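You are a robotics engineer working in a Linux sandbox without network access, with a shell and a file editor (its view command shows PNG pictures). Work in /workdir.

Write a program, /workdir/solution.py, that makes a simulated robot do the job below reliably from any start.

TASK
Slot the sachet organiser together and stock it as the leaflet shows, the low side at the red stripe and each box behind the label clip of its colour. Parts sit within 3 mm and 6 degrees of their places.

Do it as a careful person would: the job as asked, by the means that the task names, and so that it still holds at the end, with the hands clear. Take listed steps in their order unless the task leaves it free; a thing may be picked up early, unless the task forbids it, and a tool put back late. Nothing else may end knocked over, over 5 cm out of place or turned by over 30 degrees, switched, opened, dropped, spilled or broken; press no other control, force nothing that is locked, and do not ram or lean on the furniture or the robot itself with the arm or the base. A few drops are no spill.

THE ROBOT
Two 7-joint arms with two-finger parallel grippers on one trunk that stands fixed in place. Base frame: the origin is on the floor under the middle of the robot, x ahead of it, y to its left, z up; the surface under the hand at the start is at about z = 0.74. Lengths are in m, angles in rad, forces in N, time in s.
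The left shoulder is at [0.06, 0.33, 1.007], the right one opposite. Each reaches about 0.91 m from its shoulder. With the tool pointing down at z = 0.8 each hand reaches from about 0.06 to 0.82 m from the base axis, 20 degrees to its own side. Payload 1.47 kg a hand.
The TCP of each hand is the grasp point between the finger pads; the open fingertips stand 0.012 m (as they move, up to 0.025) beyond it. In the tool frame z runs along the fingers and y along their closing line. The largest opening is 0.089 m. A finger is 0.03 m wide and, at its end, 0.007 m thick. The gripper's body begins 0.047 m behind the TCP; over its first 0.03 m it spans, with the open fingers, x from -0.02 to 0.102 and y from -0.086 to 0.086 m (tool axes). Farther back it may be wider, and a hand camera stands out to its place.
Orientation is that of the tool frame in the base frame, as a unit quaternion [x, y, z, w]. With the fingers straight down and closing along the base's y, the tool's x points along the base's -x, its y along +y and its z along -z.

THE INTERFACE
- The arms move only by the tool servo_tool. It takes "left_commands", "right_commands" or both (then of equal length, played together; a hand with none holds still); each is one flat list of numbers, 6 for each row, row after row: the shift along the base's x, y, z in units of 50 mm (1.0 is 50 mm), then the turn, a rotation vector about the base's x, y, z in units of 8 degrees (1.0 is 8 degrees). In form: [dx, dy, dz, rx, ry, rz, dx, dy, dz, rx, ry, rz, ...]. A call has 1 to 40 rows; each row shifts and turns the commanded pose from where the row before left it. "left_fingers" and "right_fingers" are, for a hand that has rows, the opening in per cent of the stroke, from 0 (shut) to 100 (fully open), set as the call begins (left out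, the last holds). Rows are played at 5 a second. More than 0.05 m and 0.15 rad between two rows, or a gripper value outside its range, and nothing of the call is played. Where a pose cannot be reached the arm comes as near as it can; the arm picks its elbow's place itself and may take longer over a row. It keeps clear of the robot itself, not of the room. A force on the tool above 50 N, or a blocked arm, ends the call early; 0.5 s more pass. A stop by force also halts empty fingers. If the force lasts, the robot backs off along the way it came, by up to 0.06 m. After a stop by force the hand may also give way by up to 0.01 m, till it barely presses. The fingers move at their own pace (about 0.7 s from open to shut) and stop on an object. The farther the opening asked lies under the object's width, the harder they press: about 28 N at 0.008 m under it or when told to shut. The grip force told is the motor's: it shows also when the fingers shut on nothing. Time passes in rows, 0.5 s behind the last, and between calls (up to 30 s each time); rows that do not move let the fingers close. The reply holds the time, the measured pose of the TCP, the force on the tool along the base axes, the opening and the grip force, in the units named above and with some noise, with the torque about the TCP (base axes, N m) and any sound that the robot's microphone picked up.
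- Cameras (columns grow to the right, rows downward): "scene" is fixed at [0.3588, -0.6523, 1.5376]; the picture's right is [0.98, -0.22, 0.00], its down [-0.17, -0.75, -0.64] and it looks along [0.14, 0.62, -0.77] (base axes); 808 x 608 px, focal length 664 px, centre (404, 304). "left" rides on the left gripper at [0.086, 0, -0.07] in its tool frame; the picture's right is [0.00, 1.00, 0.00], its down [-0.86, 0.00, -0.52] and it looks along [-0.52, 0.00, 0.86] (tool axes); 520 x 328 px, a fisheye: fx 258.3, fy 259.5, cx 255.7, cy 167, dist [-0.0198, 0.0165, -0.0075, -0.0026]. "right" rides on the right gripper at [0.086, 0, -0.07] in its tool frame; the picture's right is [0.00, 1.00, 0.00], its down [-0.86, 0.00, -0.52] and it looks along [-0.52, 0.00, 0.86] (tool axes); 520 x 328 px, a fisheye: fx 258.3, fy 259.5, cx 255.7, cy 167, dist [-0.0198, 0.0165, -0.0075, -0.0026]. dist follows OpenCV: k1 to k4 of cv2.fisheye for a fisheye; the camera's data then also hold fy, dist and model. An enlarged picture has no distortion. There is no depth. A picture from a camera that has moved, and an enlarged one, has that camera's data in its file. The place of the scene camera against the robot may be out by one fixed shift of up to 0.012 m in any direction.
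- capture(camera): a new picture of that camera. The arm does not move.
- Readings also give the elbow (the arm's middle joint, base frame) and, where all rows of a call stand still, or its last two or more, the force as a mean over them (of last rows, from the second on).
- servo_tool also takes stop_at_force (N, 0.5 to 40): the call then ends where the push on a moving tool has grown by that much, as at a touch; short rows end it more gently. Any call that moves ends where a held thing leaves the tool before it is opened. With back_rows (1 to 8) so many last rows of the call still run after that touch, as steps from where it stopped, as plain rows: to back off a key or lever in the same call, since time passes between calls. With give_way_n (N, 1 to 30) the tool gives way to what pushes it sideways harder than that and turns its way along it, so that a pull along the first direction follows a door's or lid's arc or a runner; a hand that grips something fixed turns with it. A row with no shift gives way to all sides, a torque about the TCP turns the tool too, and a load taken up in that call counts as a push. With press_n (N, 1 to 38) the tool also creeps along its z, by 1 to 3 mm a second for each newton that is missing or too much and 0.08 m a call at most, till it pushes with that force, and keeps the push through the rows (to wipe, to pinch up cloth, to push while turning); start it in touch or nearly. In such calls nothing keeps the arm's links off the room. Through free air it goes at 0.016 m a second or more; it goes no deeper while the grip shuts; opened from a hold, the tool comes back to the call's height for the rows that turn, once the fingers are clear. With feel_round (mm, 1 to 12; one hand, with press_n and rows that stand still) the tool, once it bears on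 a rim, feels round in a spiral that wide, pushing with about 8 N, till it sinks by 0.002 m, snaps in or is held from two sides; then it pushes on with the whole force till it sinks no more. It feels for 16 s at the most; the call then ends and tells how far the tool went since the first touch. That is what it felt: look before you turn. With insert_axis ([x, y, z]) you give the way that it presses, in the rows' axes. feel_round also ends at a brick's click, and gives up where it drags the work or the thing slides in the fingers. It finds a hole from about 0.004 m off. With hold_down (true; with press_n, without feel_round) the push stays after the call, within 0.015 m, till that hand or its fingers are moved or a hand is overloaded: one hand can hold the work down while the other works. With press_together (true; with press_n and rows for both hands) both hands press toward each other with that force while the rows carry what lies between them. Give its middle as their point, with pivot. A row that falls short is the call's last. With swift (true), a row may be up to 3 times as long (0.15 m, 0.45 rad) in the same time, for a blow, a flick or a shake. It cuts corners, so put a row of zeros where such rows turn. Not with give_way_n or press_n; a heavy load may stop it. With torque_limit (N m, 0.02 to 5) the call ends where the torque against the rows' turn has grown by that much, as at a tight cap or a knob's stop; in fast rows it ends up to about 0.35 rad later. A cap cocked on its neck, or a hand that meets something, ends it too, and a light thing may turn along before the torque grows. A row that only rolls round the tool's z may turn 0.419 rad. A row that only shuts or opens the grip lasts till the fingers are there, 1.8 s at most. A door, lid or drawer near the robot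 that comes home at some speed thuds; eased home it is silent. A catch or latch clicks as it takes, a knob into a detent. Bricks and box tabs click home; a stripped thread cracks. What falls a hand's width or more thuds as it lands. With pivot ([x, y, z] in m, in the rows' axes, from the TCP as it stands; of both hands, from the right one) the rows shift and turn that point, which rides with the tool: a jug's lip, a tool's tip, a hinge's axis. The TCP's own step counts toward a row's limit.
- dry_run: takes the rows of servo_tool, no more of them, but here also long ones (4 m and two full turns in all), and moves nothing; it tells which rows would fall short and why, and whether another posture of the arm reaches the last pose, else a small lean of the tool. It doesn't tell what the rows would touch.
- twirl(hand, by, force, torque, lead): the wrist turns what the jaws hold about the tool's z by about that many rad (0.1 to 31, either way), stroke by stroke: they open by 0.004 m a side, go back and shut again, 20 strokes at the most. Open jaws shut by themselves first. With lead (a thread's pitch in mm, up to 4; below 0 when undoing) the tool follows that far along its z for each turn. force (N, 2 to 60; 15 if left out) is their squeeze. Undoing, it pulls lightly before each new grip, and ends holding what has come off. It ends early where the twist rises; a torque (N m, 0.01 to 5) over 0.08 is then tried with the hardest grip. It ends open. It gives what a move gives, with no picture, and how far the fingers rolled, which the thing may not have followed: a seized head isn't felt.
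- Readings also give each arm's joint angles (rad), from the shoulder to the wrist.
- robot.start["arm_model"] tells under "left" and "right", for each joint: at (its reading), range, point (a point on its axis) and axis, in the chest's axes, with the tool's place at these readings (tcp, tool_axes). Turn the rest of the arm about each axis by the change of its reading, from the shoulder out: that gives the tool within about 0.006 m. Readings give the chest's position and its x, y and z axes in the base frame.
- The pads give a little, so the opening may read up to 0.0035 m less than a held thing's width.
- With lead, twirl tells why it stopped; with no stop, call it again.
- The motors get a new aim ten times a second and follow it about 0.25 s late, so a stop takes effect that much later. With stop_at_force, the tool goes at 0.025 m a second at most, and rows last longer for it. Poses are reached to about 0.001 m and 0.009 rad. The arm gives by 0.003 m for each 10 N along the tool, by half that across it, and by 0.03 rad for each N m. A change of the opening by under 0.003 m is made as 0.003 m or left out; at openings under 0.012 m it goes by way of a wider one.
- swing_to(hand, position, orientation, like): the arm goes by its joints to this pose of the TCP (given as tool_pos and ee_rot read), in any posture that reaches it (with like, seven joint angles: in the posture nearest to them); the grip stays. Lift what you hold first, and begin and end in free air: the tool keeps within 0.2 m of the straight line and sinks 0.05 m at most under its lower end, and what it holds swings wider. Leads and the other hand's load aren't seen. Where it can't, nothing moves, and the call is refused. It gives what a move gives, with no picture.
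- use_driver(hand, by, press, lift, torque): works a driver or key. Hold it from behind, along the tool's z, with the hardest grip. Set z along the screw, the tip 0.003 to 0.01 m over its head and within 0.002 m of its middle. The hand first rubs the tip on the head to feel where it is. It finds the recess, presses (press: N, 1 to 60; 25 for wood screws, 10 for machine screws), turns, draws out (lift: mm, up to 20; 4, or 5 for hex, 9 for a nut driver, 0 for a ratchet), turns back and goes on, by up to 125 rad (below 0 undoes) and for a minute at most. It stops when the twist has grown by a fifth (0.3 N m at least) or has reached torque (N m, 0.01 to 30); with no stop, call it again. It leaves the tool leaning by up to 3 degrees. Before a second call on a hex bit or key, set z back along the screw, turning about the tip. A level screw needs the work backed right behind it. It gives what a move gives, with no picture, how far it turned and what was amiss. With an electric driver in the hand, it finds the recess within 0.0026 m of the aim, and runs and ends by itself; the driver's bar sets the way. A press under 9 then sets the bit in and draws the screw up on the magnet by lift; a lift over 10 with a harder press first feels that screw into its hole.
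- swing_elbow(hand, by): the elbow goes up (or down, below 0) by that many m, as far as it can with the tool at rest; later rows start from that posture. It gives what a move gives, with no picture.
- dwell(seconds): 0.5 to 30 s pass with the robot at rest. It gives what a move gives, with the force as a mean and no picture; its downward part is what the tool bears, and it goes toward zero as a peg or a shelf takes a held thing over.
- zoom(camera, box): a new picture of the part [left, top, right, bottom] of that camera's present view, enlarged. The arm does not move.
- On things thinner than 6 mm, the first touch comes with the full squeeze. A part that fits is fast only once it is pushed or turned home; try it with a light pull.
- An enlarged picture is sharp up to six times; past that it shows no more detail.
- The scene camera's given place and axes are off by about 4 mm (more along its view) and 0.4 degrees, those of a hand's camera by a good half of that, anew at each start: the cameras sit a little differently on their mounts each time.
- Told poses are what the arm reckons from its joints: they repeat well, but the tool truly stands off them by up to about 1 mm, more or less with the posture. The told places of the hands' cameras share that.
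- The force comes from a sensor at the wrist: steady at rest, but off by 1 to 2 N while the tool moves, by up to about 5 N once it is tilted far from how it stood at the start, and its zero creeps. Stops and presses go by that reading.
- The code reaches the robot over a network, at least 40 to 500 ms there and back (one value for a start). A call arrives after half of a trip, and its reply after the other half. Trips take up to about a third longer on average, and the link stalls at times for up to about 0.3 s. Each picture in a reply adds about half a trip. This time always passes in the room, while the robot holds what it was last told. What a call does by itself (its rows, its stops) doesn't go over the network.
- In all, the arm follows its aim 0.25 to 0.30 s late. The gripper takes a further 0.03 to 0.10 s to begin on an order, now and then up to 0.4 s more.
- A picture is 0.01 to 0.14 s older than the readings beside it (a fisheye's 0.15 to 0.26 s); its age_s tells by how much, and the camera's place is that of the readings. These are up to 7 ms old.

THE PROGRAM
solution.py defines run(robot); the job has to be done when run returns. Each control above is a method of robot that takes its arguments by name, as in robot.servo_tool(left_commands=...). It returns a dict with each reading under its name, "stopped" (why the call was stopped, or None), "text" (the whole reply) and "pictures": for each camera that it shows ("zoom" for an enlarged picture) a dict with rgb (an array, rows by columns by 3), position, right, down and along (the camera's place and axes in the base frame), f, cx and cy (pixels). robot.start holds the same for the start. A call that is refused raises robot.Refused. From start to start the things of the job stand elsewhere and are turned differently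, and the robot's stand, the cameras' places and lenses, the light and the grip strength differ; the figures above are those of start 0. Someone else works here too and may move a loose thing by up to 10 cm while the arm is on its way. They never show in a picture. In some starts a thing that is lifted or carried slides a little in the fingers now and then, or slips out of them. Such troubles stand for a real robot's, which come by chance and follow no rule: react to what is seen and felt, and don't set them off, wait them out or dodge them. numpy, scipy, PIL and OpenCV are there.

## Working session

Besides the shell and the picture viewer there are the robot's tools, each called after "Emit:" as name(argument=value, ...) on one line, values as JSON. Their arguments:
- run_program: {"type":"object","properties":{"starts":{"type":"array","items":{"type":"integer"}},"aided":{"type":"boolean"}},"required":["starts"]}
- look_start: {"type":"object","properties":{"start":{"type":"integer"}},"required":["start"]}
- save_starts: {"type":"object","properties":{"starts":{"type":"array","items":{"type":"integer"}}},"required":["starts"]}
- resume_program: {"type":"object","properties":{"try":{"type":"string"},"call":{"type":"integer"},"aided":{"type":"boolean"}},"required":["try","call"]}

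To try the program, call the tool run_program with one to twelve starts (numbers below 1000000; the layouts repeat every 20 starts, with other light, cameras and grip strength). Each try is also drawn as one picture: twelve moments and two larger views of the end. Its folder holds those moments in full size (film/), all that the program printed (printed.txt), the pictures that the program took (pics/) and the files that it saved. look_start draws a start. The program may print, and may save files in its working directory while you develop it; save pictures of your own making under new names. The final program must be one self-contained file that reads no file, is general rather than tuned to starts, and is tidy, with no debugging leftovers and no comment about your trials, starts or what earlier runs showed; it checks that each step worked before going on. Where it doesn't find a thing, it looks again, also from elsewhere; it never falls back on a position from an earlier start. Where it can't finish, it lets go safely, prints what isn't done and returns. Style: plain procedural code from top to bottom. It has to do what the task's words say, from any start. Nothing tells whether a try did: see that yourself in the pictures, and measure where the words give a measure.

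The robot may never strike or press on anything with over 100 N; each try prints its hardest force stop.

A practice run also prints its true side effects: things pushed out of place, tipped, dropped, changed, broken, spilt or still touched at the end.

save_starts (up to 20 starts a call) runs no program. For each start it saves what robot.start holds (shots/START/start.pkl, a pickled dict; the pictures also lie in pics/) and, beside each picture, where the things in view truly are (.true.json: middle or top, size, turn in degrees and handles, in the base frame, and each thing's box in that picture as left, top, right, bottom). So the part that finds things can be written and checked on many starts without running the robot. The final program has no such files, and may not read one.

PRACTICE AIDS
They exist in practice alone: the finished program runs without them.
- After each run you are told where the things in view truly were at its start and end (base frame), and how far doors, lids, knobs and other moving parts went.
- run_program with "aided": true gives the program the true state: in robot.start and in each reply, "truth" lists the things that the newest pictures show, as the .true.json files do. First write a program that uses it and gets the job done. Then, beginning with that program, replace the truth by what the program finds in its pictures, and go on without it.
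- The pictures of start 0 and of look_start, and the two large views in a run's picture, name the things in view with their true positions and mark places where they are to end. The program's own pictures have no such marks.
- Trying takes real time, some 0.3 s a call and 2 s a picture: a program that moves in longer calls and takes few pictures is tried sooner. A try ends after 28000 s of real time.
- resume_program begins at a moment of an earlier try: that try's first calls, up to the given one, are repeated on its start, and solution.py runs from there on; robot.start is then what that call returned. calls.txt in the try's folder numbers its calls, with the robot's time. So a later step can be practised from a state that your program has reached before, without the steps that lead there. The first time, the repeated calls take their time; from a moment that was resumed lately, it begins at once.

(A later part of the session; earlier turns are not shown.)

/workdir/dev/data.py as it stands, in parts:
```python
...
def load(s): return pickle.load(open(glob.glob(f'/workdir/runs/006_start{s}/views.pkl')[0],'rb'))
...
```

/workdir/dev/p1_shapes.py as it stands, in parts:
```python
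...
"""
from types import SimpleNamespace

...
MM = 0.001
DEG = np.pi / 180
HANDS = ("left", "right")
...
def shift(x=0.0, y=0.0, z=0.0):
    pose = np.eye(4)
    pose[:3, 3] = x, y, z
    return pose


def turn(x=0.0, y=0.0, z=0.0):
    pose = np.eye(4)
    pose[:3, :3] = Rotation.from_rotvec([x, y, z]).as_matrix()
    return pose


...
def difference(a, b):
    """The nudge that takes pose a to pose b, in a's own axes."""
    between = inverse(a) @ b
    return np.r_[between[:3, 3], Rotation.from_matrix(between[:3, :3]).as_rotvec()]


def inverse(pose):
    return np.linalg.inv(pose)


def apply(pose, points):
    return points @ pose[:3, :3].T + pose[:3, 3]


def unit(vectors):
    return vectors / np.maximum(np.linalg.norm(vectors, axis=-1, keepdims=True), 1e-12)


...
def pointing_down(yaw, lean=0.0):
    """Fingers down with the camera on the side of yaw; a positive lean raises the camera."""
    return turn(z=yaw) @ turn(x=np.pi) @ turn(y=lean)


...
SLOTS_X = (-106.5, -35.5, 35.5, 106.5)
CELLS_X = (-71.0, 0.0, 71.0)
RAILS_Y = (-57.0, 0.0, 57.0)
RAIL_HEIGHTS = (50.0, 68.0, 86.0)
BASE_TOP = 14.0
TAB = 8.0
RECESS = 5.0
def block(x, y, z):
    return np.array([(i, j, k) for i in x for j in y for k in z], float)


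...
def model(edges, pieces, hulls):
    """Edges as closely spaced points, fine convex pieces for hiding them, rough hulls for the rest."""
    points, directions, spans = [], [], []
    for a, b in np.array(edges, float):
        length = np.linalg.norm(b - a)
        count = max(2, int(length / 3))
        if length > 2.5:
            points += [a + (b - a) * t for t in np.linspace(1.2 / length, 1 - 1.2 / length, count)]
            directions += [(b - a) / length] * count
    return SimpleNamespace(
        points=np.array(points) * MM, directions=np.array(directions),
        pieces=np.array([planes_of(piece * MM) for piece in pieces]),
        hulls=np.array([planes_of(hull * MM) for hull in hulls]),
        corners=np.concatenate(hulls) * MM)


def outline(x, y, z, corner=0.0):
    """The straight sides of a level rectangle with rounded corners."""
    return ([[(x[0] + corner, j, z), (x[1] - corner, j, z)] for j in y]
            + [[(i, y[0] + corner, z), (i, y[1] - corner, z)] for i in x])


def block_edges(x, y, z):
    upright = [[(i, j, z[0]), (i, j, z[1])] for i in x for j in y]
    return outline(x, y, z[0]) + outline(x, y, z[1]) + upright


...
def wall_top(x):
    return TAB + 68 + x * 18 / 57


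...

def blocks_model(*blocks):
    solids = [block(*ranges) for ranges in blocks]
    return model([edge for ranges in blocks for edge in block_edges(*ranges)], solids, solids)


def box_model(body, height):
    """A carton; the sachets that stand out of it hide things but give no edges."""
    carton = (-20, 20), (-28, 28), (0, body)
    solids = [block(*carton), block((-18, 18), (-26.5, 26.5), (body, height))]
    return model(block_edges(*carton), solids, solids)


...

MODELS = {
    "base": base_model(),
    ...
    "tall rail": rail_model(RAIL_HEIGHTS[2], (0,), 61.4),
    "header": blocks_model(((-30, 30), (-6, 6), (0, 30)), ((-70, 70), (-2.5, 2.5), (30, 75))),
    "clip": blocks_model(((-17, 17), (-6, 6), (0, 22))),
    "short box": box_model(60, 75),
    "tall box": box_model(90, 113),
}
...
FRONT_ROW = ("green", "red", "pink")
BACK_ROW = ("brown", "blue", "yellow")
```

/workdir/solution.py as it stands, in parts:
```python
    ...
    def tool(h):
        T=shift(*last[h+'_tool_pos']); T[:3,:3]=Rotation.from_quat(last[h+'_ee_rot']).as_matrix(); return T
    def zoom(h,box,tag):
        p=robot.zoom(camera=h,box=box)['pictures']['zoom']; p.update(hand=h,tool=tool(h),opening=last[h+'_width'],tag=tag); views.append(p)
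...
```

View /workdir/pics/t.png

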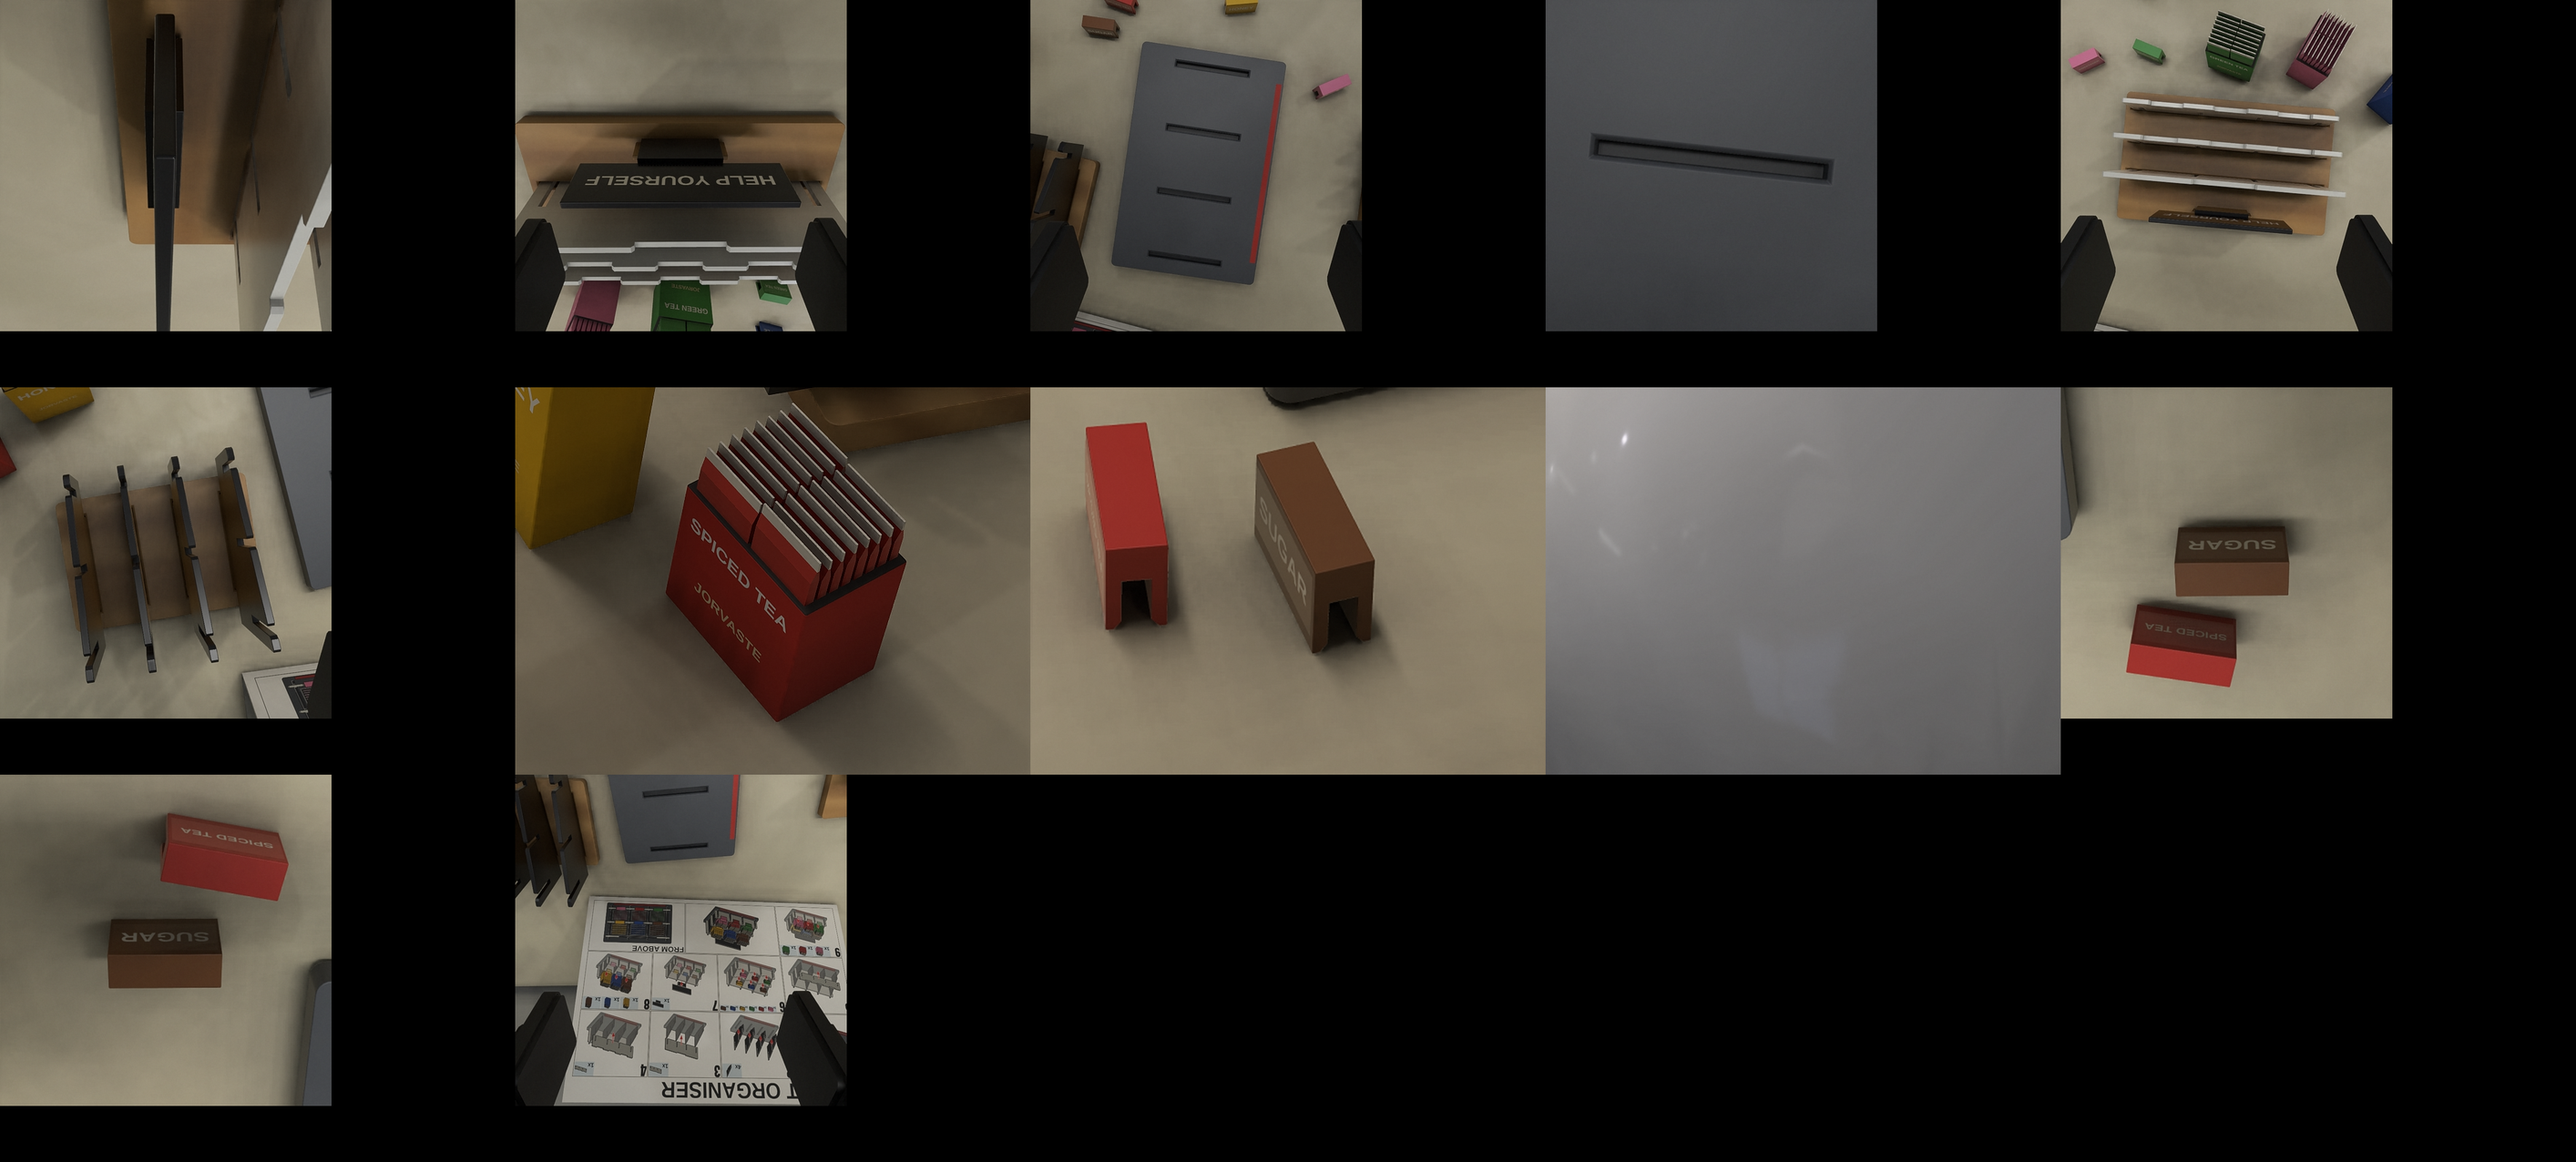

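```bash
cd /workdir; python3 - <<'E'
import pickle,json,glob,numpy as np
s=pickle.load(open('shots/0/start.pkl','rb'))
for h in ('left','right'):
    m=s['arm_model'][h]
    print(h,[ (np.round(j['range'],2).tolist()) for j in m['joints']] if 'joints' in m else m)
for st in range(20):
    s=pickle.load(open(f'shots/{st}/start.pkl','rb'))
    T={}
    for f in glob.glob(f'shots/{st}/pics/*.true.json'):
        d=json.load(open(f)); d=d if isinstance(d,list) else d.get('things',d)
        for t in d: T[(t['name'],tuple(t['centre']))]=t
    b=[t for t in T.values() if t['name']=='organiser base']
    print(st,len(T),b[0]['centre'][:2],b[0]['yaw'],s['chest position'])
print(list(T.values())[1]); print([k[0] for k in T])
E
```

```text
left {'at': [1.48213, -0.62727, -0.83427, 2.04692, -0.44907, 1.55055, -2.37539], 'range': [[-3.05433, 3.05433], [-2.02458, 2.05949], [-3.05433, 3.05433], [-0.05236, 3.15905], [-3.05433, 3.05433], [-1.65806, 3.10669], [-3.05433, 3.05433]], 'point': [[0.06, 0.33, 0.0], [0.06, 0.33, 0.0], [0.0448, 0.5013, 0.2372], [0.086, 0.4763, 0.2579], [0.3578, 0.2629, 0.3206], [0.3578, 0.2629, 0.3206], [0.4126, 0.2104, 0.2236]], 'axis': [[0.0, 0.0, -1.0], [0.9961, 0.0885, 0.0], [0.052, -0.5847, -0.8096], [0.616, 0.6568, -0.4348], [-0.7224, 0.6912, 0.0207], [0.6913, 0.7226, -0.0009], [0.0009, 0.0004, 1.0]], 'slides': [False, False, False, False, False, False, False], 'tcp': [0.4125, 0.2103, 0.0738], 'tool_axes': [[-1.0, -0.0028, 0.0009], [-0.0028, 1.0, -0.0004], [-0.0009, -0.0004, -1.0]]}
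right {'at': [0.47909, -0.02827, 0.09006, 1.85127, 0.00262, 1.31772, -2.57296], 'range': [[-3.05433, 3.05433], [-2.02458, 2.05949], [-3.05433, 3.05433], [-0.05236, 3.15905], [-3.05433, 3.05433], [-1.65806, 3.10669], [-3.05433, 3.05433]], 'point': [[0.06, -0.33, 0.0], [0.06, -0.33, 0.0], [0.0527, -0.3338, 0.2929], [0.0969, -0.3055, 0.2944], [0.3926, -0.1164, 0.2839], [0.3926, -0.1164, 0.2839], [0.4567, -0.0754, 0.187]], 'axis': [[0.0, 0.0, 1.0], [-0.461, 0.8874, 0.0], [-0.0251, -0.013, 0.9996], [-0.5389, 0.8424, -0.0025], [0.8161, 0.5213, -0.2496], [-0.5383, 0.8427, -0.0001], [0.0008, 0.0004, -1.0]], 'slides': [False, False, False, False, False, False, False], 'tcp': [0.4568, -0.0754, 0.0372], 'tool_axes': [[-1.0, 0.0001, -0.0008], [0.0001, 1.0, 0.0004], [0.0008, 0.0004, -1.0]]}
0 16 [0.66, 0.043] 154.0 [-0.0, -0.0002, 1.0071]
1 16 [0.503, -0.021] -176.0 [0.0001, -0.0001, 1.0072]
2 16 [0.493, -0.101] -97.0 [-0.0001, 0.0, 1.0069]
3 16 [0.523, 0.021] -111.0 [-0.0, 0.0001, 1.0071]
4 16 [0.627, -0.032] 94.0 [-0.0003, 0.0001, 1.007]
5 16 [0.528, 0.062] 96.0 [0.0, -0.0001, 1.0071]
6 16 [0.637, 0.032] 172.0 [-0.0001, 0.0, 1.0069]
7 16 [0.489, -0.086] 1.0 [-0.0, 0.0, 1.007]
8 16 [0.576, -0.075] -121.0 [-0.0001, 0.0, 1.0071]
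9 16 [0.517, -0.027] -84.0 [-0.0001, 0.0, 1.0069]
10 16 [0.656, 0.054] -105.0 [-0.0001, -0.0001, 1.007]
11 16 [0.623, 0.007] 4.0 [0.0001, 0.0001, 1.0069]
12 16 [0.681, 0.03] 74.0 [0.0001, 0.0, 1.0069]
13 16 [0.384, 0.087] -94.0 [-0.0, -0.0, 1.0071]
14 16 [0.582, 0.051] -177.0 [-0.0, 0.0, 1.007]
15 16 [0.555, -0.109] 6.0 [0.0, 0.0, 1.0071]
16 16 [0.564, -0.019] 57.0 [-0.0001, 0.0, 1.007]
17 16 [0.559, -0.064] -79.0 [-0.0, -0.0001, 1.0069]
18 16 [0.473, -0.018] -180.0 [-0.0001, -0.0, 1.0069]
19 16 [0.572, -0.121] -174.0 [0.0001, -0.0001, 1.007]
{'name': 'sloping wall', 'centre': [0.612, -0.272, 0.797], 'size': [0.005, 0.14, 0.097], 'yaw': -89.0, 'tilt': 0, 'foot_top_z': [0.748, 0.845], 'box': [44, 149, 82, 233]}
['organiser base', 'sloping wall', 'sloping wall', 'sloping wall', 'sloping wall', 'low rail', 'medium rail', 'tall rail', 'green label clip', 'green tea box', 'red label clip', 'spiced tea box', 'pink label clip', 'sweetener box', 'brown label clip', 'sugar box']
```

```bash
cd /workdir; python3 - <<'E'
import re
s=open('dev/p1_shapes.py').read()
s=s.replace('''    points, directions, spans = [], [], []''','''    points, directions = [], []''')
s=s.replace('''def block_edges(x, y, z):
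    upright = [[(i, j, z[0]), (i, j, z[1])] for i in x for j in y]
    return outline(x, y, z[0]) + outline(x, y, z[1]) + upright
''','''def block_edges(corners):
    return [[corners[i], corners[i + step]] for step in (1, 2, 4) for i in range(8) if not i & step]
''')
s=s.replace('''def blocks_model(*blocks):
    solids = [block(*ranges) for ranges in blocks]
    return model([edge for ranges in blocks for edge in block_edges(*ranges)], solids, solids)
''','''def blocks_model(*blocks):
    return model([edge for corners in blocks for edge in block_edges(corners)], blocks, blocks)
''')
s=s.replace('''    carton = (-20, 20), (-28, 28), (0, body)
    solids = [block(*carton), block((-18, 18), (-26.5, 26.5), (body, height))]
    return model(block_edges(*carton), solids, solids)
''','''    solids = [block((-28, 28), (-20, 20), (0, body)), block((-26.5, 26.5), (-18, 18), (body, height))]
    return model(block_edges(solids[0]), solids, solids)
''')
s=s.replace('''blocks_model(((-30, 30), (-6, 6), (0, 30)), ((-70, 70), (-2.5, 2.5), (30, 75)))''','''blocks_model(block((-30, 30), (-6, 6), (0, 30)), block((-70, 70), (-2.5, 2.5), (30, 75)))''')
s=s.replace('''blocks_model(((-17, 17), (-6, 6), (0, 22)))''','''blocks_model(block((-17, 17), (-6, 6), (0, 22)))''')
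s=s.replace('''MODELS = {''','''def fingertip(opening):
    """How far the fingertips stand beyond the TCP; they move out as the fingers close."""
    return np.sqrt((55 * MM) ** 2 - (opening / 2 - 9 * MM) ** 2) - 30 * MM


@cache
def gripper_model(opening):
    """The gripper in its tool frame, for an opening in whole mm."""
    pad, tip = opening / 2, fingertip(opening * MM) / MM
    finger = [block((-16, 16), (pad, pad + 7), (tip - 42, tip)),
              block((-9, 9), (pad, pad + 13.5), (tip - 46, tip - 8)),
              block((-19, 19), (0, pad + 34), (-75, tip - 44))]
    rest = [block((-38, 38), (-52, 52), (-150, -60)), block((38, 104), (-19, 19), (-110, -56)),
            block((-50, 50), (-50, 50), (-260, -150))]
    return blocks_model(*finger, *[corners * (1, -1, 1) for corners in finger], *rest)


MODELS = {''')
s=s.replace('from types import','from functools import cache\nfrom itertools import product\nfrom types import')
s+='''
SLOT_DEPTH = 13.0


def seats():
    """Every part's place on the base, in the order of the leaflet's steps."""
    places = {f"slot {i + 1}": shift(x * MM, 0, (BASE_TOP - TAB) * MM) @ turn(z=np.pi / 2)
              for i, x in enumerate(SLOTS_X)}
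    for size, y in zip(("tall", "medium", "low"), RAILS_Y[::-1]):
        places[f"{size} rail"] = shift(0, y * MM, BASE_TOP * MM)
    for colours, y, height in zip((FRONT_ROW, BACK_ROW), RAILS_Y, RAIL_HEIGHTS):
        for colour, x in zip(colours, CELLS_X):
            places[f"{colour} clip"] = shift(x * MM, y * MM, (BASE_TOP + height - RECESS - SLOT_DEPTH) * MM)
    places["header"] = shift(0, RAILS_Y[2] * MM, (BASE_TOP + RAIL_HEIGHTS[2] - RECESS - SLOT_DEPTH) * MM)
    for colours, y in ((BACK_ROW, RAILS_Y[2] / 2), (FRONT_ROW, RAILS_Y[0] / 2)):
        for i in (1, 0, 2):
            places[f"{colours[i]} box"] = shift(CELLS_X[i] * MM, y * MM, BASE_TOP * MM)
    return places


SEATS = seats()
'''
open('dev/p1_shapes.py','w').write(s)
E
cat > dev/p2_arms.py <<'E'


# ---------------------------------------------------------------- the arms

SHOULDERS = {"left": np.array([0.06, 0.33, 1.007]), "right": np.array([0.06, -0.33, 1.007])}
SIDES = {"left": 1, "right": -1}
OTHER = {"left": "right", "right": "left"}
UPPER_ARM, UPPER_ARM_KINK = np.hypot(0.293, 0.0525), np.arctan2(0.0525, 0.293)
FOREARM, FOREARM_KINK = np.hypot(0.3425, 0.0775), np.arctan2(0.0775, 0.3425)
WRIST_OFFSET, WRIST_TO_TCP = 0.076, 0.2468
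LONGEST_SPAN = 0.644
STROKE = 0.089


def dot(a, b):
    return np.sum(a * b, -1)


def angle_about(axis, a, b):
    return np.arctan2(dot(np.cross(a, b), axis), dot(a, b))


def posture(hand, tools):
    """Joint angles with the elbow on top, and the span from shoulder to wrist, for tool poses."""
    side, along = tools[..., :3, 0], tools[..., :3, 2]
    wrist = tools[..., :3, 3] - WRIST_TO_TCP * along - SHOULDERS[hand]
    forearm = unit(wrist * (1, 1, 0))
    for _ in range(6):
        offset = unit(forearm - along * dot(forearm, along)[..., None])
        x, y, z = np.moveaxis(wrist - WRIST_OFFSET * offset, -1, 0)
        azimuth, span = np.arctan2(y, x), np.sqrt(x * x + y * y + z * z)
        bend = np.arccos(np.clip((span ** 2 - UPPER_ARM ** 2 - FOREARM ** 2) / (2 * UPPER_ARM * FOREARM), -1, 1))
        lift = (np.arctan2(np.hypot(x, y), z) - UPPER_ARM_KINK
                - np.arctan2(FOREARM * np.sin(bend), UPPER_ARM + FOREARM * np.cos(bend)))
        elbow = bend + UPPER_ARM_KINK + FOREARM_KINK
        level = np.sin(lift + elbow)
        forearm = np.stack([level * np.cos(azimuth), level * np.sin(azimuth), np.cos(lift + elbow)], -1)
    across = np.stack([-np.sin(azimuth), np.cos(azimuth), 0 * azimuth], -1)
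    mirror = -SIDES[hand]
    return np.stack([mirror * azimuth, lift, 0 * lift, elbow,
                     mirror * angle_about(forearm, across, np.cross(forearm, along)),
                     np.arccos(np.clip(dot(forearm, along), -1, 1)),
                     mirror * angle_about(along, offset, side)], -1), span


def strain(hand, tools):
    """How near tool poses come to the arm's limits: 0 is easy, over 1 is out of reach."""
    angles, span = posture(hand, tools)
    joints = np.abs(np.moveaxis(angles, -1, 0))
    limits = [(span, 0.58, LONGEST_SPAN), (span, 0.26, 0.17), (joints[0], 1.3, 2.0), (joints[4], 1.2, 2.6),
              (joints[5], 0.7, 0.3), (joints[5], 2.3, 2.8), (joints[6], 2.3, 2.9)]
    return np.max([np.maximum((value - easy) / (limit - easy), 0) for value, easy, limit in limits], 0)


def eased(hand, tool, span=0.63, most=40):
    """The pose, tipped outward about the TCP by as few degrees as bring it within the span."""
    axis = np.cross(unit((tool[:3, 3] - SHOULDERS[hand]) * (1, 1, 0)), (0, 0, 1))
    tools = np.repeat(tool[None], 21, 0)
    tools[:, :3, :3] = Rotation.from_rotvec(np.outer(np.linspace(0, most * DEG, 21), axis)).as_matrix() @ tool[:3, :3]
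    return tools[np.argmin(np.maximum(posture(hand, tools)[1], span))]


def tool_pose(job, hand):
    pose = shift(*job.reply[f"{hand}_tool_pos"])
    pose[:3, :3] = Rotation.from_quat(job.reply[f"{hand}_ee_rot"]).as_matrix()
    return pose


def opening_of(job, hand):
    return job.reply[f"{hand}_width"]


def move(job, hand, goal, opening=None, force=None, step=0.035):
    """Goes straight to the goal, or until it feels the force; tells whether it got there."""
    way = goal[:3, 3] - job.aims[hand][:3, 3]
    twist = Rotation.from_matrix(goal[:3, :3] @ job.aims[hand][:3, :3].T).as_rotvec()
    count = int(min(max(np.linalg.norm(way) / step, np.linalg.norm(twist) / 0.12) + 1, 40))
    order = {f"{hand}_commands": (np.r_[way / 0.05, twist / (8 * DEG)] / count).tolist() * count}
    if opening is not None:
        order[f"{hand}_fingers"] = float(np.clip(100 * opening / STROKE, 0, 100))
    if force is not None:
        order["stop_at_force"] = force
    job.reply = job.robot.servo_tool(**order)
    arrived = not job.reply["stopped"] and np.linalg.norm(tool_pose(job, hand)[:3, 3] - goal[:3, 3]) < 8 * MM
    job.aims[hand] = goal if arrived else tool_pose(job, hand)
    return arrived


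def set_fingers(job, hand, opening):
    move(job, hand, job.aims[hand], opening)


def swing(job, hand, goal):
    """Goes to the goal by the joints, which also puts the elbow back on top."""
    angles = np.clip(posture(hand, goal)[0], -3.05, 3.05)
    try:
        job.reply = job.robot.swing_to(hand=hand, position=goal[:3, 3].tolist(), like=angles.tolist(),
                                       orientation=Rotation.from_matrix(goal[:3, :3]).as_quat().tolist())
    except job.robot.Refused:
        return move(job, hand, goal)
    job.aims[hand] = tool_pose(job, hand) if job.reply["stopped"] else goal
    return not job.reply["stopped"]
E
cat > dev/p3_plans.py <<'E'


# ---------------------------------------------------------------- choosing a grip

# For each kind of part: the top's height, and the choices of (turn, width), place along it and
# depth of the fingertips under the top, the best first.
ACROSS, ALONG = (0, 180), (90, 270)
GRIPS = {
    "wall": (wall_top(0), {5: ACROSS}, (0, -25, 25), (34, 26)),
    "low rail": (RAIL_HEIGHTS[0], {5: ACROSS}, (0, -12, 12, -65, 65), (28, 20)),
    "medium rail": (RAIL_HEIGHTS[1], {5: ACROSS}, (0, -12, 12, -65, 65), (28, 20)),
    "tall rail": (RAIL_HEIGHTS[2], {5: ACROSS}, (0, -12, 12, -65, 65), (32, 24)),
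    "header": (75, {5: ACROSS}, (0, -20, 20), (32, 22)),
    "clip": (22, {12: ACROSS}, (0, -8, 8), (18, 14, 10)),
    "short box": (75, {40: ACROSS, 56: ALONG}, (0, -8, 8), (24, 18, 12, 8)),
    "tall box": (113, {40: ACROSS, 56: ALONG}, (0, -8, 8), (28, 22, 16, 12, 8)),
}
LEANS = (0, 10, -10, 20, -20, 30, -30, 40)
PLAY = 8 * MM


@cache
def grips_for(kind):
    """Ways to hold a kind of part: the tool's pose in the part's frame, the width and a cost."""
    top, sides, places, depths = GRIPS[kind]
    grips = []
    for (width, yaws), x, depth, lean in product(sides.items(), places, depths, LEANS):
        for yaw in yaws:
            along = turn(z=(yaw % 180) * DEG) @ shift(x * MM, 0, (top - depth) * MM)
            if kind == "wall":
                along[2, 3] += (wall_top(x) - top) * MM
            pose = along @ pointing_down((yaw - yaw % 180) * DEG, lean * DEG) @ shift(z=-fingertip(width * MM))
            cost = (lean / 25) ** 2 + abs(x) / 15 + 2 * (depths[0] / depth - 1)
            grips.append(SimpleNamespace(pose=pose, width=width * MM, cost=cost))
    return grips


def clearance(job, tool, opening, things):
    """The least gap between the gripper and the table or the things, which count as solid to the table."""
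    points = apply(tool, gripper_model(round(opening / MM)).points)
    least = points[:, 2].min() - job.table
    for thing in things:
        if np.linalg.norm(thing.pose[:2, 3] - tool[:2, 3]) < 0.3:
            local = apply(inverse(thing.pose), points[points[:, 2] < thing.pose[2, 3] + 0.14])
            for planes in MODELS[thing.kind].hulls:
                planes = planes[planes[:, 2] > -0.5]
                least = min(least, (local @ planes[:, :3].T + planes[:, 3]).max(1).min(initial=1))
    return least


def crowding(gap):
    return np.inf if gap < 0.5 * MM else 4 * max(1 - gap / (7 * MM), 0) ** 2


def choose(job, part, goals, hands=HANDS):
    """The best hand, grip and goal for taking the part to one of the goals, or None."""
    grips = grips_for(part.kind)
    poses, others = np.array([grip.pose for grip in grips]), [t for t in job.things.values() if t is not part]
    options = []
    for hand, goal in product(hands, goals):
        strains = np.array([strain(hand, pose @ poses) for pose in (part.pose, goal)])
        costs = 2 * (strains ** 2).sum(0) + 0.2 * (hand != job.hand)
        options += [(cost + grip.cost, hand, goal, grip)
                    for cost, grip, worst in zip(costs, grips, strains.max(0)) if worst < 1]
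    best = SimpleNamespace(cost=np.inf)
    for cost, hand, goal, grip in sorted(options, key=lambda option: option[0]):
        if cost >= best.cost:
            break
        gaps = (clearance(job, part.pose @ grip.pose, grip.width + 2 * PLAY, others),
                clearance(job, goal @ grip.pose, grip.width + 4 * MM, others))
        cost += crowding(gaps[0]) + crowding(gaps[1])
        if cost < best.cost and clearance(job, part.pose @ grip.pose, grip.width + 2 * PLAY, [part]) > MM:
            best = SimpleNamespace(cost=cost, hand=hand, goal=goal, grip=grip.pose, width=grip.width, gaps=gaps)
    return best if best.cost < np.inf else None
E
cat > dev/truth.py <<'E'


TRUE_NAMES = {'green tea box':'green box','spiced tea box':'red box','sweetener box':'pink box','sugar box':'brown box','organiser base':'base'}
def things_from_truth(truth):
    T={}; walls=[]
    for t in truth:
        n=TRUE_NAMES.get(t['name'],t['name'].replace(' label','')); yaw=t['yaw']*DEG; c=t['centre']
        kind='wall' if 'wall' in n else 'clip' if 'clip' in n else ('tall box' if t['size'][2]>0.1 else 'short box') if 'box' in n else n
        if kind=='wall': yaw+=np.pi/2; n='wall %d'%(len(walls)+1); walls.append(n)
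        T[n]=SimpleNamespace(name=n,kind=kind,pose=shift(c[0],c[1],t['foot_top_z'][0])@turn(z=yaw),tilt=t['tilt'],size=t['size'])
    return T
def add_racks(T):
    w=[T['wall %d'%i].pose for i in (1,2,3,4)]
    p=w[0].copy(); p[:3,3]=np.mean([x[:3,3] for x in w],0); p[2,3]=0.74
    T['wall rack']=SimpleNamespace(name='wall rack',kind='wall rack',pose=p)
    r=T['medium rail'].pose@shift(0,0.02,-0.004)
    T['rail rack']=SimpleNamespace(name='rail rack',kind='rail rack',pose=r)
    T['header']=SimpleNamespace(name='header',kind='header',pose=r@shift(0,0.06,0.016))
E
cat > dev/t_plan.py <<'E'
import json,glob,time
exec(''.join(open(f'/workdir/dev/{p}.py').read() for p in ('p1_shapes','p2_arms','p3_plans','truth')))
for st in range(20):
    for f in glob.glob(f'shots/{st}/pics/*scene.true.json'):
        d=json.load(open(f)); d=d if isinstance(d,list) else d.get('things',d)
    T=things_from_truth(d); add_racks(T)
    for n,k,p in (('blue clip','clip',(0.33,0.1)),('yellow clip','clip',(0.33,-0.1)),('blue box','tall box',(0.4,0.55)),('yellow box','tall box',(0.35,-0.3))):
        T[n]=SimpleNamespace(name=n,kind=k,pose=shift(*p,0.74)@turn(z=st))
    job=SimpleNamespace(things=T,table=0.74,hand='right'); out=[]; t0=time.time()
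    for name,seat in SEATS.items():
        part=T[name.replace('slot','wall')]; g=T['base'].pose@seat
        goals=[g] if part.kind=='wall' else [g,g@turn(z=np.pi)]
        b=choose(job,part,goals); part.pose=g
        if b is None: out.append(name+':NONE')
        else:
            job.hand=b.hand
            if b.cost>4: out.append('%s:%.0f'%(name,b.cost))
    print(st,'%.1fs'%(time.time()-t0),' '.join(out))
E
python3 dev/t_plan.py
```

```text
0 2.6s slot 1:6 brown box:5 red box:7 green box:9 pink box:5
1 6.6s red clip:9 green box:5 pink box:5
2 9.7s red clip:NONE blue clip:NONE green box:5 pink box:5
3 3.9s green box:5 pink box:5
4 4.5s red box:5 green box:6 pink box:6
5 5.2s green box:5 pink box:5
6 3.5s slot 1:NONE brown box:5 red box:6 green box:6 pink box:5
7 12.0s green clip:4 brown clip:NONE blue clip:NONE green box:5 pink box:5
8 5.6s green box:5 pink box:6
9 6.1s green box:5 pink box:5
10 3.8s brown box:9 green box:7 pink box:6
11 3.6s slot 4:5 yellow box:5 green box:5 pink box:9
12 3.2s slot 4:NONE low rail:NONE pink clip:NONE yellow box:4 red box:7 green box:8 pink box:7
13 8.8s blue clip:NONE green box:5 pink box:6
14 6.0s brown box:4 green box:5 pink box:5
15 6.9s green clip:4 green box:5 pink box:5
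16 5.8s pink clip:NONE green box:5 pink box:6
17 7.0s green box:5 pink box:5
18 9.9s yellow clip:7 green box:5 pink box:5
19 5.7s green clip:NONE green box:5 pink box:5
```

```bash
cd /workdir; cat shots/*/pics/*.true.json | grep -o '"name": "[^"]*"' | sort | uniq -c; for f in shots/3/pics/*.true.json; do echo $f $(grep -o '"name"' $f | wc -l); done; python3 - <<'E'
import pickle
d=pickle.load(open('runs/006_start3/views.pkl','rb'))
print(len(d['start']['truth']))
E
grep -n "truth" runs/004_start0/solution.py runs/005_start1/solution.py | head
```

```text
     60 "name": "brown label clip"
     60 "name": "green label clip"
     60 "name": "green tea box"
     60 "name": "low rail"
     60 "name": "medium rail"
     60 "name": "organiser base"
     60 "name": "pink label clip"
     60 "name": "red label clip"
    240 "name": "sloping wall"
     60 "name": "spiced tea box"
     60 "name": "sugar box"
     60 "name": "sweetener box"
     60 "name": "tall rail"
shots/3/pics/000_left.true.json 16
shots/3/pics/000_right.true.json 16
shots/3/pics/000_scene.true.json 16
16
runs/004_start0/solution.py:32:        print('   zoom',r['text'][:12],[(t['name'],t['centre'],t['size'],t['yaw'],t['tilt']) for t in r.get('truth',[])][:16])
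runs/005_start1/solution.py:30:    T={t['name']:t for t in robot.start['truth']}
runs/005_start1/solution.py:61:    W=np.mean([t['centre'] for t in robot.start['truth'] if t['name']=='sloping wall'],0)
```

```bash
cd /workdir; cat > dev/x1.py <<'E'
import pickle,time
def run(robot):
    log=open('log.txt','w'); views=[]
    def P(*a): print(*a,file=log,flush=True)
    T=things_from_truth(robot.start['truth']); add_racks(T)
    job=SimpleNamespace(robot=robot,reply=robot.start,things=T,table=0.74,hand='left',aims={})
    for h in HANDS: job.aims[h]=tool_pose(job,h)
    def park(h): swing(job,h,shift(0.25,SIDES[h]*0.62,1.08)@pointing_down(SIDES[h]*57*DEG))
    def now(): return things_from_truth(job.reply['truth'])
    def pic(h,tag,box=[116,149,396,151]):
        r=robot.zoom(camera=h,box=box); job.reply=r; p=r['pictures']['zoom']
        p.update(hand=h,tool=tool_pose(job,h),opening=opening_of(job,h),tag=tag,truth=r['truth'],things={k:(t.kind,t.pose.copy()) for k,t in T.items()}); views.append(p)
    def rel(name,ref):
        n=now()
        if name not in n: return ''
        d=difference(ref,n[name].pose); return '%s yaw %.0f tilt %s'%((d[:3]/MM).round(1),d[5]/DEG,n[name].tilt)
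    def F(h): return np.round(job.reply[h+'_ft_force'],1)
    park('right')
    for name,seat in SEATS.items():
        pn=name.replace('slot','wall')
        if pn not in T: continue
        n=now(); T['base'].pose=n['base'].pose
        part=T[pn]; g=T['base'].pose@seat
        if pn in n: part.pose=n[pn].pose
        b=choose(job,part,[g] if part.kind=='wall' else [g,g@turn(z=np.pi)])
        if b is None: P(name,'NONE'); continue
        h=b.hand
        if h!=job.hand: park(job.hand); job.hand=h
        P('==',name,h,'cost %.1f'%b.cost,'grip',(b.grip[:3,3]/MM).round(),'w',b.width,'gaps',np.round(b.gaps,4),'t',job.reply['time'])
        pick=part.pose@b.grip; hang=b.grip[2,3]
        top=max(t.pose[2,3]+MODELS[t.kind].corners[:,2].max() for t in T.values())
        def high(p,z): q=p.copy(); q[2,3]=z; return eased(h,q)
        zc=top+0.03+hang
        swing(job,h,high(pick,zc)); move(job,h,eased(h,shift(z=0.09)@pick),opening=STROKE); pic(h,'pick '+pn)
        move(job,h,eased(h,shift(z=0.05)@pick),opening=b.width+2*PLAY)
        ok=move(job,h,shift(z=0.03)@pick) and move(job,h,pick,force=6)
        set_fingers(job,h,0); P(' grip',ok,opening_of(job,h),job.reply[h+'_gripper_force'],F(h),rel(pn,part.pose))
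        move(job,h,shift(z=0.03)@pick,step=0.015); move(job,h,high(pick,zc))
        P(' lifted',job.reply['stopped'],opening_of(job,h),F(h),rel(pn,tool_pose(job,h)@inverse(b.grip)))
        pic(h,'held '+pn,[106,225,406,227])
        put=b.goal@b.grip
        swing(job,h,high(put,zc)); P(' swung',job.reply['stopped'],opening_of(job,h),rel(pn,tool_pose(job,h)@inverse(b.grip)))
        entry={'wall':8,'clip':18,'header':22,'low rail':50,'medium rail':68,'tall rail':86,'short box':68,'tall box':88}[part.kind]*MM
        move(job,h,eased(h,shift(z=entry+0.025)@put)); pic(h,'put '+pn)
        P(' hover',rel(pn,tool_pose(job,h)@inverse(b.grip)),'base',rel('base',T['base'].pose))
        move(job,h,shift(z=entry+0.004)@put)
        f0=np.array(job.reply[h+'_ft_force']); tr=[]
        for z in ([entry-0.004]+([entry/2] if entry>0.012 else [])+[0.004,0.002,0,-0.002,-0.004,-0.007]):
            ok=move(job,h,shift(z=z)@put,force=10,step=0.004); f=np.array(job.reply[h+'_ft_force'])-f0
            tr.append('%.0f:%.1f%s%s'%(z/MM,(tool_pose(job,h)[2,3]-put[2,3])/MM,f.round().astype(int).tolist(),'' if ok else 'STOP'))
            if 'sound' in job.reply['text']: tr.append(str(job.reply.get('sound')))
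            if not ok: P('  ',job.reply['stopped']); break
        P(' ',' '.join(tr)); P(' in',rel(pn,b.goal))
        set_fingers(job,h,max(b.width+4*MM,0.018) if 'box' not in pn else b.width+4*MM)
        move(job,h,shift(z=0.04)@put,step=0.015); move(job,h,eased(h,shift(z=0.09)@put),opening=STROKE); pic(h,'done '+pn)
        part.pose=b.goal
        P(' done',rel(pn,b.goal),'base',rel('base',T['base'].pose))
        move(job,h,high(put,zc))
        pickle.dump(views,open('views.pkl','wb'))
    park(job.hand)
E
cat dev/p1_shapes.py dev/p2_arms.py dev/p3_plans.py dev/truth.py dev/x1.py > solution.py
```

```text
(no output)
```

Emit:
run_program(starts=[3,9,17,5], aided=true)

```text
start 3: the program crashed; ended at 8 s after 4 calls; force stops 0; side effects: none; picture: runs/007_start3/film.png
truly, at the start (base frame, m): organiser base middle [0.523, 0.021, 0.747], turned -111.0 degrees; sloping wall middle [0.456, -0.164, 0.797], turned -88.0 degrees; sloping wall middle [0.458, -0.204, 0.797], turned -88.0 degrees; sloping wall middle [0.459, -0.244, 0.797], turned -88.0 degrees; sloping wall middle [0.461, -0.284, 0.797], turned -88.0 degrees; low rail middle [0.424, 0.365, 0.769], turned -97.0 degrees; medium rail middle [0.464, 0.361, 0.778], turned -97.0 degrees; tall rail middle [0.503, 0.356, 0.787], turned -97.0 degrees; green label clip middle [0.363, 0.011, 0.751], turned -115.0 degrees; green tea box middle [0.343, 0.316, 0.777], turned -83.0 degrees; red label clip middle [0.337, -0.104, 0.751], turned -5.0 degrees; spiced tea box middle [0.324, -0.31, 0.777], turned -72.0 degrees; pink label clip middle [0.302, 0.192, 0.751], turned -63.0 degrees; sweetener box middle [0.282, 0.387, 0.777], turned 179.0 degrees; brown label clip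 middle [0.307, -0.031, 0.751], turned -66.0 degrees; sugar box middle [0.423, -0.381, 0.796], turned 55.0 degrees
truly, at the end (base frame, m): organiser base middle [0.523, 0.021, 0.747], turned -111.0 degrees; sloping wall middle [0.456, -0.164, 0.797], turned -88.0 degrees; sloping wall middle [0.458, -0.204, 0.797], turned -88.0 degrees; sloping wall middle [0.459, -0.244, 0.797], turned -88.0 degrees; sloping wall middle [0.461, -0.284, 0.797], turned -88.0 degrees; low rail middle [0.424, 0.365, 0.769], turned -97.0 degrees; medium rail middle [0.464, 0.361, 0.778], turned -97.0 degrees; tall rail middle [0.503, 0.356, 0.787], turned -97.0 degrees; green label clip middle [0.363, 0.011, 0.751], turned -115.0 degrees; green tea box middle [0.343, 0.316, 0.777], turned -83.0 degrees; red label clip middle [0.337, -0.104, 0.751], turned -5.0 degrees; spiced tea box middle [0.324, -0.31, 0.777], turned -72.0 degrees; pink label clip middle [0.302, 0.192, 0.751], turned -63.0 degrees; sweetener box middle [0.282, 0.387, 0.777], turned 179.0 degrees; brown label clip middle [0.307, -0.031, 0.751], turned -66.0 degrees; sugar box middle [0.423, -0.381, 0.796], turned 55.0 degrees
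Traceback (most recent call last):
  File "solution.py", line 482, in run
    swing(job,h,high(pick,zc)); move(job,h,eased(h,shift(z=0.09)@pick),opening=STROKE); pic(h,'pick '+pn)
                                                                                        ~~~^^^^^^^^^^^^^^
  File "solution.py", line 460, in pic
    p.update(hand=h,tool=tool_pose(job,h),opening=opening_of(job,h),tag=tag,truth=r['truth'],things={k:(t.kind,t.pose.copy()) for k,t in T.items()}); views.append(p)
                         ~~~~~~~~~^^^^^^^
  File "solution.py", line 318, in tool_pose
    pose = shift(*job.reply[f"{hand}_tool_pos"])
                  ~~~~~~~~~^^^^^^^^^^^^^^^^^^^^
KeyError: 'left_tool_pos'

start 9: the program crashed; ended at 12 s after 5 calls; force stops 0; side effects: none; picture: runs/007_start9/film.png
truly, at the start (base frame, m): organiser base middle [0.517, -0.027, 0.747], turned -84.0 degrees; sloping wall middle [0.499, -0.222, 0.797], turned -59.0 degrees; sloping wall middle [0.519, -0.256, 0.797], turned -59.0 degrees; sloping wall middle [0.54, -0.29, 0.797], turned -59.0 degrees; sloping wall middle [0.561, -0.324, 0.797], turned -59.0 degrees; low rail middle [0.558, 0.301, 0.769], turned -91.0 degrees; medium rail middle [0.598, 0.3, 0.778], turned -91.0 degrees; tall rail middle [0.638, 0.299, 0.787], turned -91.0 degrees; green label clip middle [0.368, 0.038, 0.751], turned -119.0 degrees; green tea box middle [0.35, 0.255, 0.777], turned -19.0 degrees; red label clip middle [0.353, -0.144, 0.751], turned 31.0 degrees; spiced tea box middle [0.336, -0.34, 0.777], turned -86.0 degrees; pink label clip middle [0.448, 0.166, 0.751], turned -10.0 degrees; sweetener box middle [0.463, 0.289, 0.777], turned -92.0 degrees; brown label clip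 middle [0.366, -0.093, 0.751], turned -148.0 degrees; sugar box middle [0.451, -0.447, 0.796], turned -82.0 degrees
truly, at the end (base frame, m): organiser base middle [0.517, -0.027, 0.747], turned -84.0 degrees; sloping wall middle [0.499, -0.222, 0.797], turned -59.0 degrees; sloping wall middle [0.519, -0.256, 0.797], turned -59.0 degrees; sloping wall middle [0.54, -0.29, 0.797], turned -59.0 degrees; sloping wall middle [0.561, -0.324, 0.797], turned -59.0 degrees; low rail middle [0.558, 0.301, 0.769], turned -91.0 degrees; medium rail middle [0.598, 0.3, 0.778], turned -91.0 degrees; tall rail middle [0.638, 0.299, 0.787], turned -91.0 degrees; green label clip middle [0.368, 0.038, 0.751], turned -119.0 degrees; green tea box middle [0.35, 0.255, 0.777], turned -19.0 degrees; red label clip middle [0.353, -0.144, 0.751], turned 31.0 degrees; spiced tea box middle [0.336, -0.34, 0.777], turned -86.0 degrees; pink label clip middle [0.448, 0.166, 0.751], turned -10.0 degrees; sweetener box middle [0.463, 0.289, 0.777], turned -92.0 degrees; brown label clip middle [0.366, -0.093, 0.751], turned -148.0 degrees; sugar box middle [0.451, -0.447, 0.796], turned -82.0 degrees
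Traceback (most recent call last):
  File "solution.py", line 482, in run
    swing(job,h,high(pick,zc)); move(job,h,eased(h,shift(z=0.09)@pick),opening=STROKE); pic(h,'pick '+pn)
                                                                                        ~~~^^^^^^^^^^^^^^
  File "solution.py", line 460, in pic
    p.update(hand=h,tool=tool_pose(job,h),opening=opening_of(job,h),tag=tag,truth=r['truth'],things={k:(t.kind,t.pose.copy()) for k,t in T.items()}); views.append(p)
                         ~~~~~~~~~^^^^^^^
  File "solution.py", line 318, in tool_pose
    pose = shift(*job.reply[f"{hand}_tool_pos"])
                  ~~~~~~~~~^^^^^^^^^^^^^^^^^^^^
KeyError: 'right_tool_pos'

start 17: the program crashed; ended at 14 s after 5 calls; force stops 0; side effects: none; picture: runs/007_start17/film.png
truly, at the start (base frame, m): organiser base middle [0.559, -0.064, 0.747], turned -79.0 degrees; sloping wall middle [0.567, -0.25, 0.797], turned -82.0 degrees; sloping wall middle [0.572, -0.289, 0.797], turned -82.0 degrees; sloping wall middle [0.578, -0.329, 0.797], turned -82.0 degrees; sloping wall middle [0.583, -0.368, 0.797], turned -82.0 degrees; low rail middle [0.539, 0.25, 0.769], turned -81.0 degrees; medium rail middle [0.578, 0.256, 0.778], turned -81.0 degrees; tall rail middle [0.618, 0.263, 0.787], turned -81.0 degrees; green label clip middle [0.408, -0.069, 0.751], turned -118.0 degrees; green tea box middle [0.427, 0.149, 0.777], turned -121.0 degrees; red label clip middle [0.328, -0.118, 0.751], turned -81.0 degrees; spiced tea box middle [0.454, -0.288, 0.777], turned -76.0 degrees; pink label clip middle [0.402, -0.004, 0.751], turned -72.0 degrees; sweetener box middle [0.448, 0.283, 0.777], turned -69.0 degrees; brown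 label clip middle [0.408, -0.144, 0.751], turned 124.0 degrees; sugar box middle [0.475, -0.592, 0.796], turned -80.0 degrees
truly, at the end (base frame, m): organiser base middle [0.559, -0.064, 0.747], turned -79.0 degrees; sloping wall middle [0.567, -0.25, 0.797], turned -82.0 degrees; sloping wall middle [0.572, -0.289, 0.797], turned -82.0 degrees; sloping wall middle [0.578, -0.329, 0.797], turned -82.0 degrees; sloping wall middle [0.583, -0.368, 0.797], turned -82.0 degrees; low rail middle [0.539, 0.25, 0.769], turned -81.0 degrees; medium rail middle [0.578, 0.256, 0.778], turned -81.0 degrees; tall rail middle [0.618, 0.263, 0.787], turned -81.0 degrees; green label clip middle [0.408, -0.069, 0.751], turned -118.0 degrees; green tea box middle [0.427, 0.149, 0.777], turned -121.0 degrees; red label clip middle [0.328, -0.118, 0.751], turned -81.0 degrees; spiced tea box middle [0.454, -0.288, 0.777], turned -76.0 degrees; pink label clip middle [0.402, -0.004, 0.751], turned -72.0 degrees; sweetener box middle [0.448, 0.283, 0.777], turned -69.0 degrees; brown label clip middle [0.408, -0.144, 0.751], turned 124.0 degrees; sugar box middle [0.475, -0.592, 0.796], turned -80.0 degrees
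Traceback (most recent call last):
  File "solution.py", line 482, in run
    swing(job,h,high(pick,zc)); move(job,h,eased(h,shift(z=0.09)@pick),opening=STROKE); pic(h,'pick '+pn)
                                                                                        ~~~^^^^^^^^^^^^^^
  File "solution.py", line 460, in pic
    p.update(hand=h,tool=tool_pose(job,h),opening=opening_of(job,h),tag=tag,truth=r['truth'],things={k:(t.kind,t.pose.copy()) for k,t in T.items()}); views.append(p)
                         ~~~~~~~~~^^^^^^^
  File "solution.py", line 318, in tool_pose
    pose = shift(*job.reply[f"{hand}_tool_pos"])
                  ~~~~~~~~~^^^^^^^^^^^^^^^^^^^^
KeyError: 'right_tool_pos'

start 5: the program crashed; ended at 10 s after 4 calls; force stops 0; side effects: none; picture: runs/007_start5/film.png
truly, at the start (base frame, m): organiser base middle [0.528, 0.062, 0.747], turned 96.0 degrees; sloping wall middle [0.545, -0.199, 0.797], turned -119.0 degrees; sloping wall middle [0.525, -0.234, 0.797], turned -119.0 degrees; sloping wall middle [0.506, -0.269, 0.797], turned -119.0 degrees; sloping wall middle [0.487, -0.304, 0.797], turned -119.0 degrees; low rail middle [0.409, 0.372, 0.769], turned -90.0 degrees; medium rail middle [0.449, 0.372, 0.778], turned -90.0 degrees; tall rail middle [0.489, 0.372, 0.787], turned -90.0 degrees; green label clip middle [0.28, 0.107, 0.751], turned -35.0 degrees; green tea box middle [0.321, 0.276, 0.777], turned -87.0 degrees; red label clip middle [0.37, -0.096, 0.751], turned -92.0 degrees; spiced tea box middle [0.307, -0.332, 0.777], turned 154.0 degrees; pink label clip middle [0.271, 0.168, 0.751], turned -111.0 degrees; sweetener box middle [0.341, 0.406, 0.777], turned -82.0 degrees; brown label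 clip middle [0.355, 0.032, 0.751], turned 112.0 degrees; sugar box middle [0.297, -0.433, 0.796], turned 51.0 degrees
truly, at the end (base frame, m): organiser base middle [0.528, 0.062, 0.747], turned 96.0 degrees; sloping wall middle [0.545, -0.199, 0.797], turned -119.0 degrees; sloping wall middle [0.525, -0.234, 0.797], turned -119.0 degrees; sloping wall middle [0.506, -0.269, 0.797], turned -119.0 degrees; sloping wall middle [0.487, -0.304, 0.797], turned -119.0 degrees; low rail middle [0.409, 0.372, 0.769], turned -90.0 degrees; medium rail middle [0.449, 0.372, 0.778], turned -90.0 degrees; tall rail middle [0.489, 0.372, 0.787], turned -90.0 degrees; green label clip middle [0.28, 0.107, 0.751], turned -35.0 degrees; green tea box middle [0.321, 0.276, 0.777], turned -87.0 degrees; red label clip middle [0.37, -0.096, 0.751], turned -92.0 degrees; spiced tea box middle [0.307, -0.332, 0.777], turned 154.0 degrees; pink label clip middle [0.271, 0.168, 0.751], turned -111.0 degrees; sweetener box middle [0.341, 0.406, 0.777], turned -82.0 degrees; brown label clip middle [0.355, 0.032, 0.751], turned 112.0 degrees; sugar box middle [0.297, -0.433, 0.796], turned 51.0 degrees
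Traceback (most recent call last):
  File "solution.py", line 482, in run
    swing(job,h,high(pick,zc)); move(job,h,eased(h,shift(z=0.09)@pick),opening=STROKE); pic(h,'pick '+pn)
                                                                                        ~~~^^^^^^^^^^^^^^
  File "solution.py", line 460, in pic
    p.update(hand=h,tool=tool_pose(job,h),opening=opening_of(job,h),tag=tag,truth=r['truth'],things={k:(t.kind,t.pose.copy()) for k,t in T.items()}); views.append(p)
                         ~~~~~~~~~^^^^^^^
  File "solution.py", line 318, in tool_pose
    pose = shift(*job.reply[f"{hand}_tool_pos"])
                  ~~~~~~~~~^^^^^^^^^^^^^^^^^^^^
KeyError: 'left_tool_pos'
```

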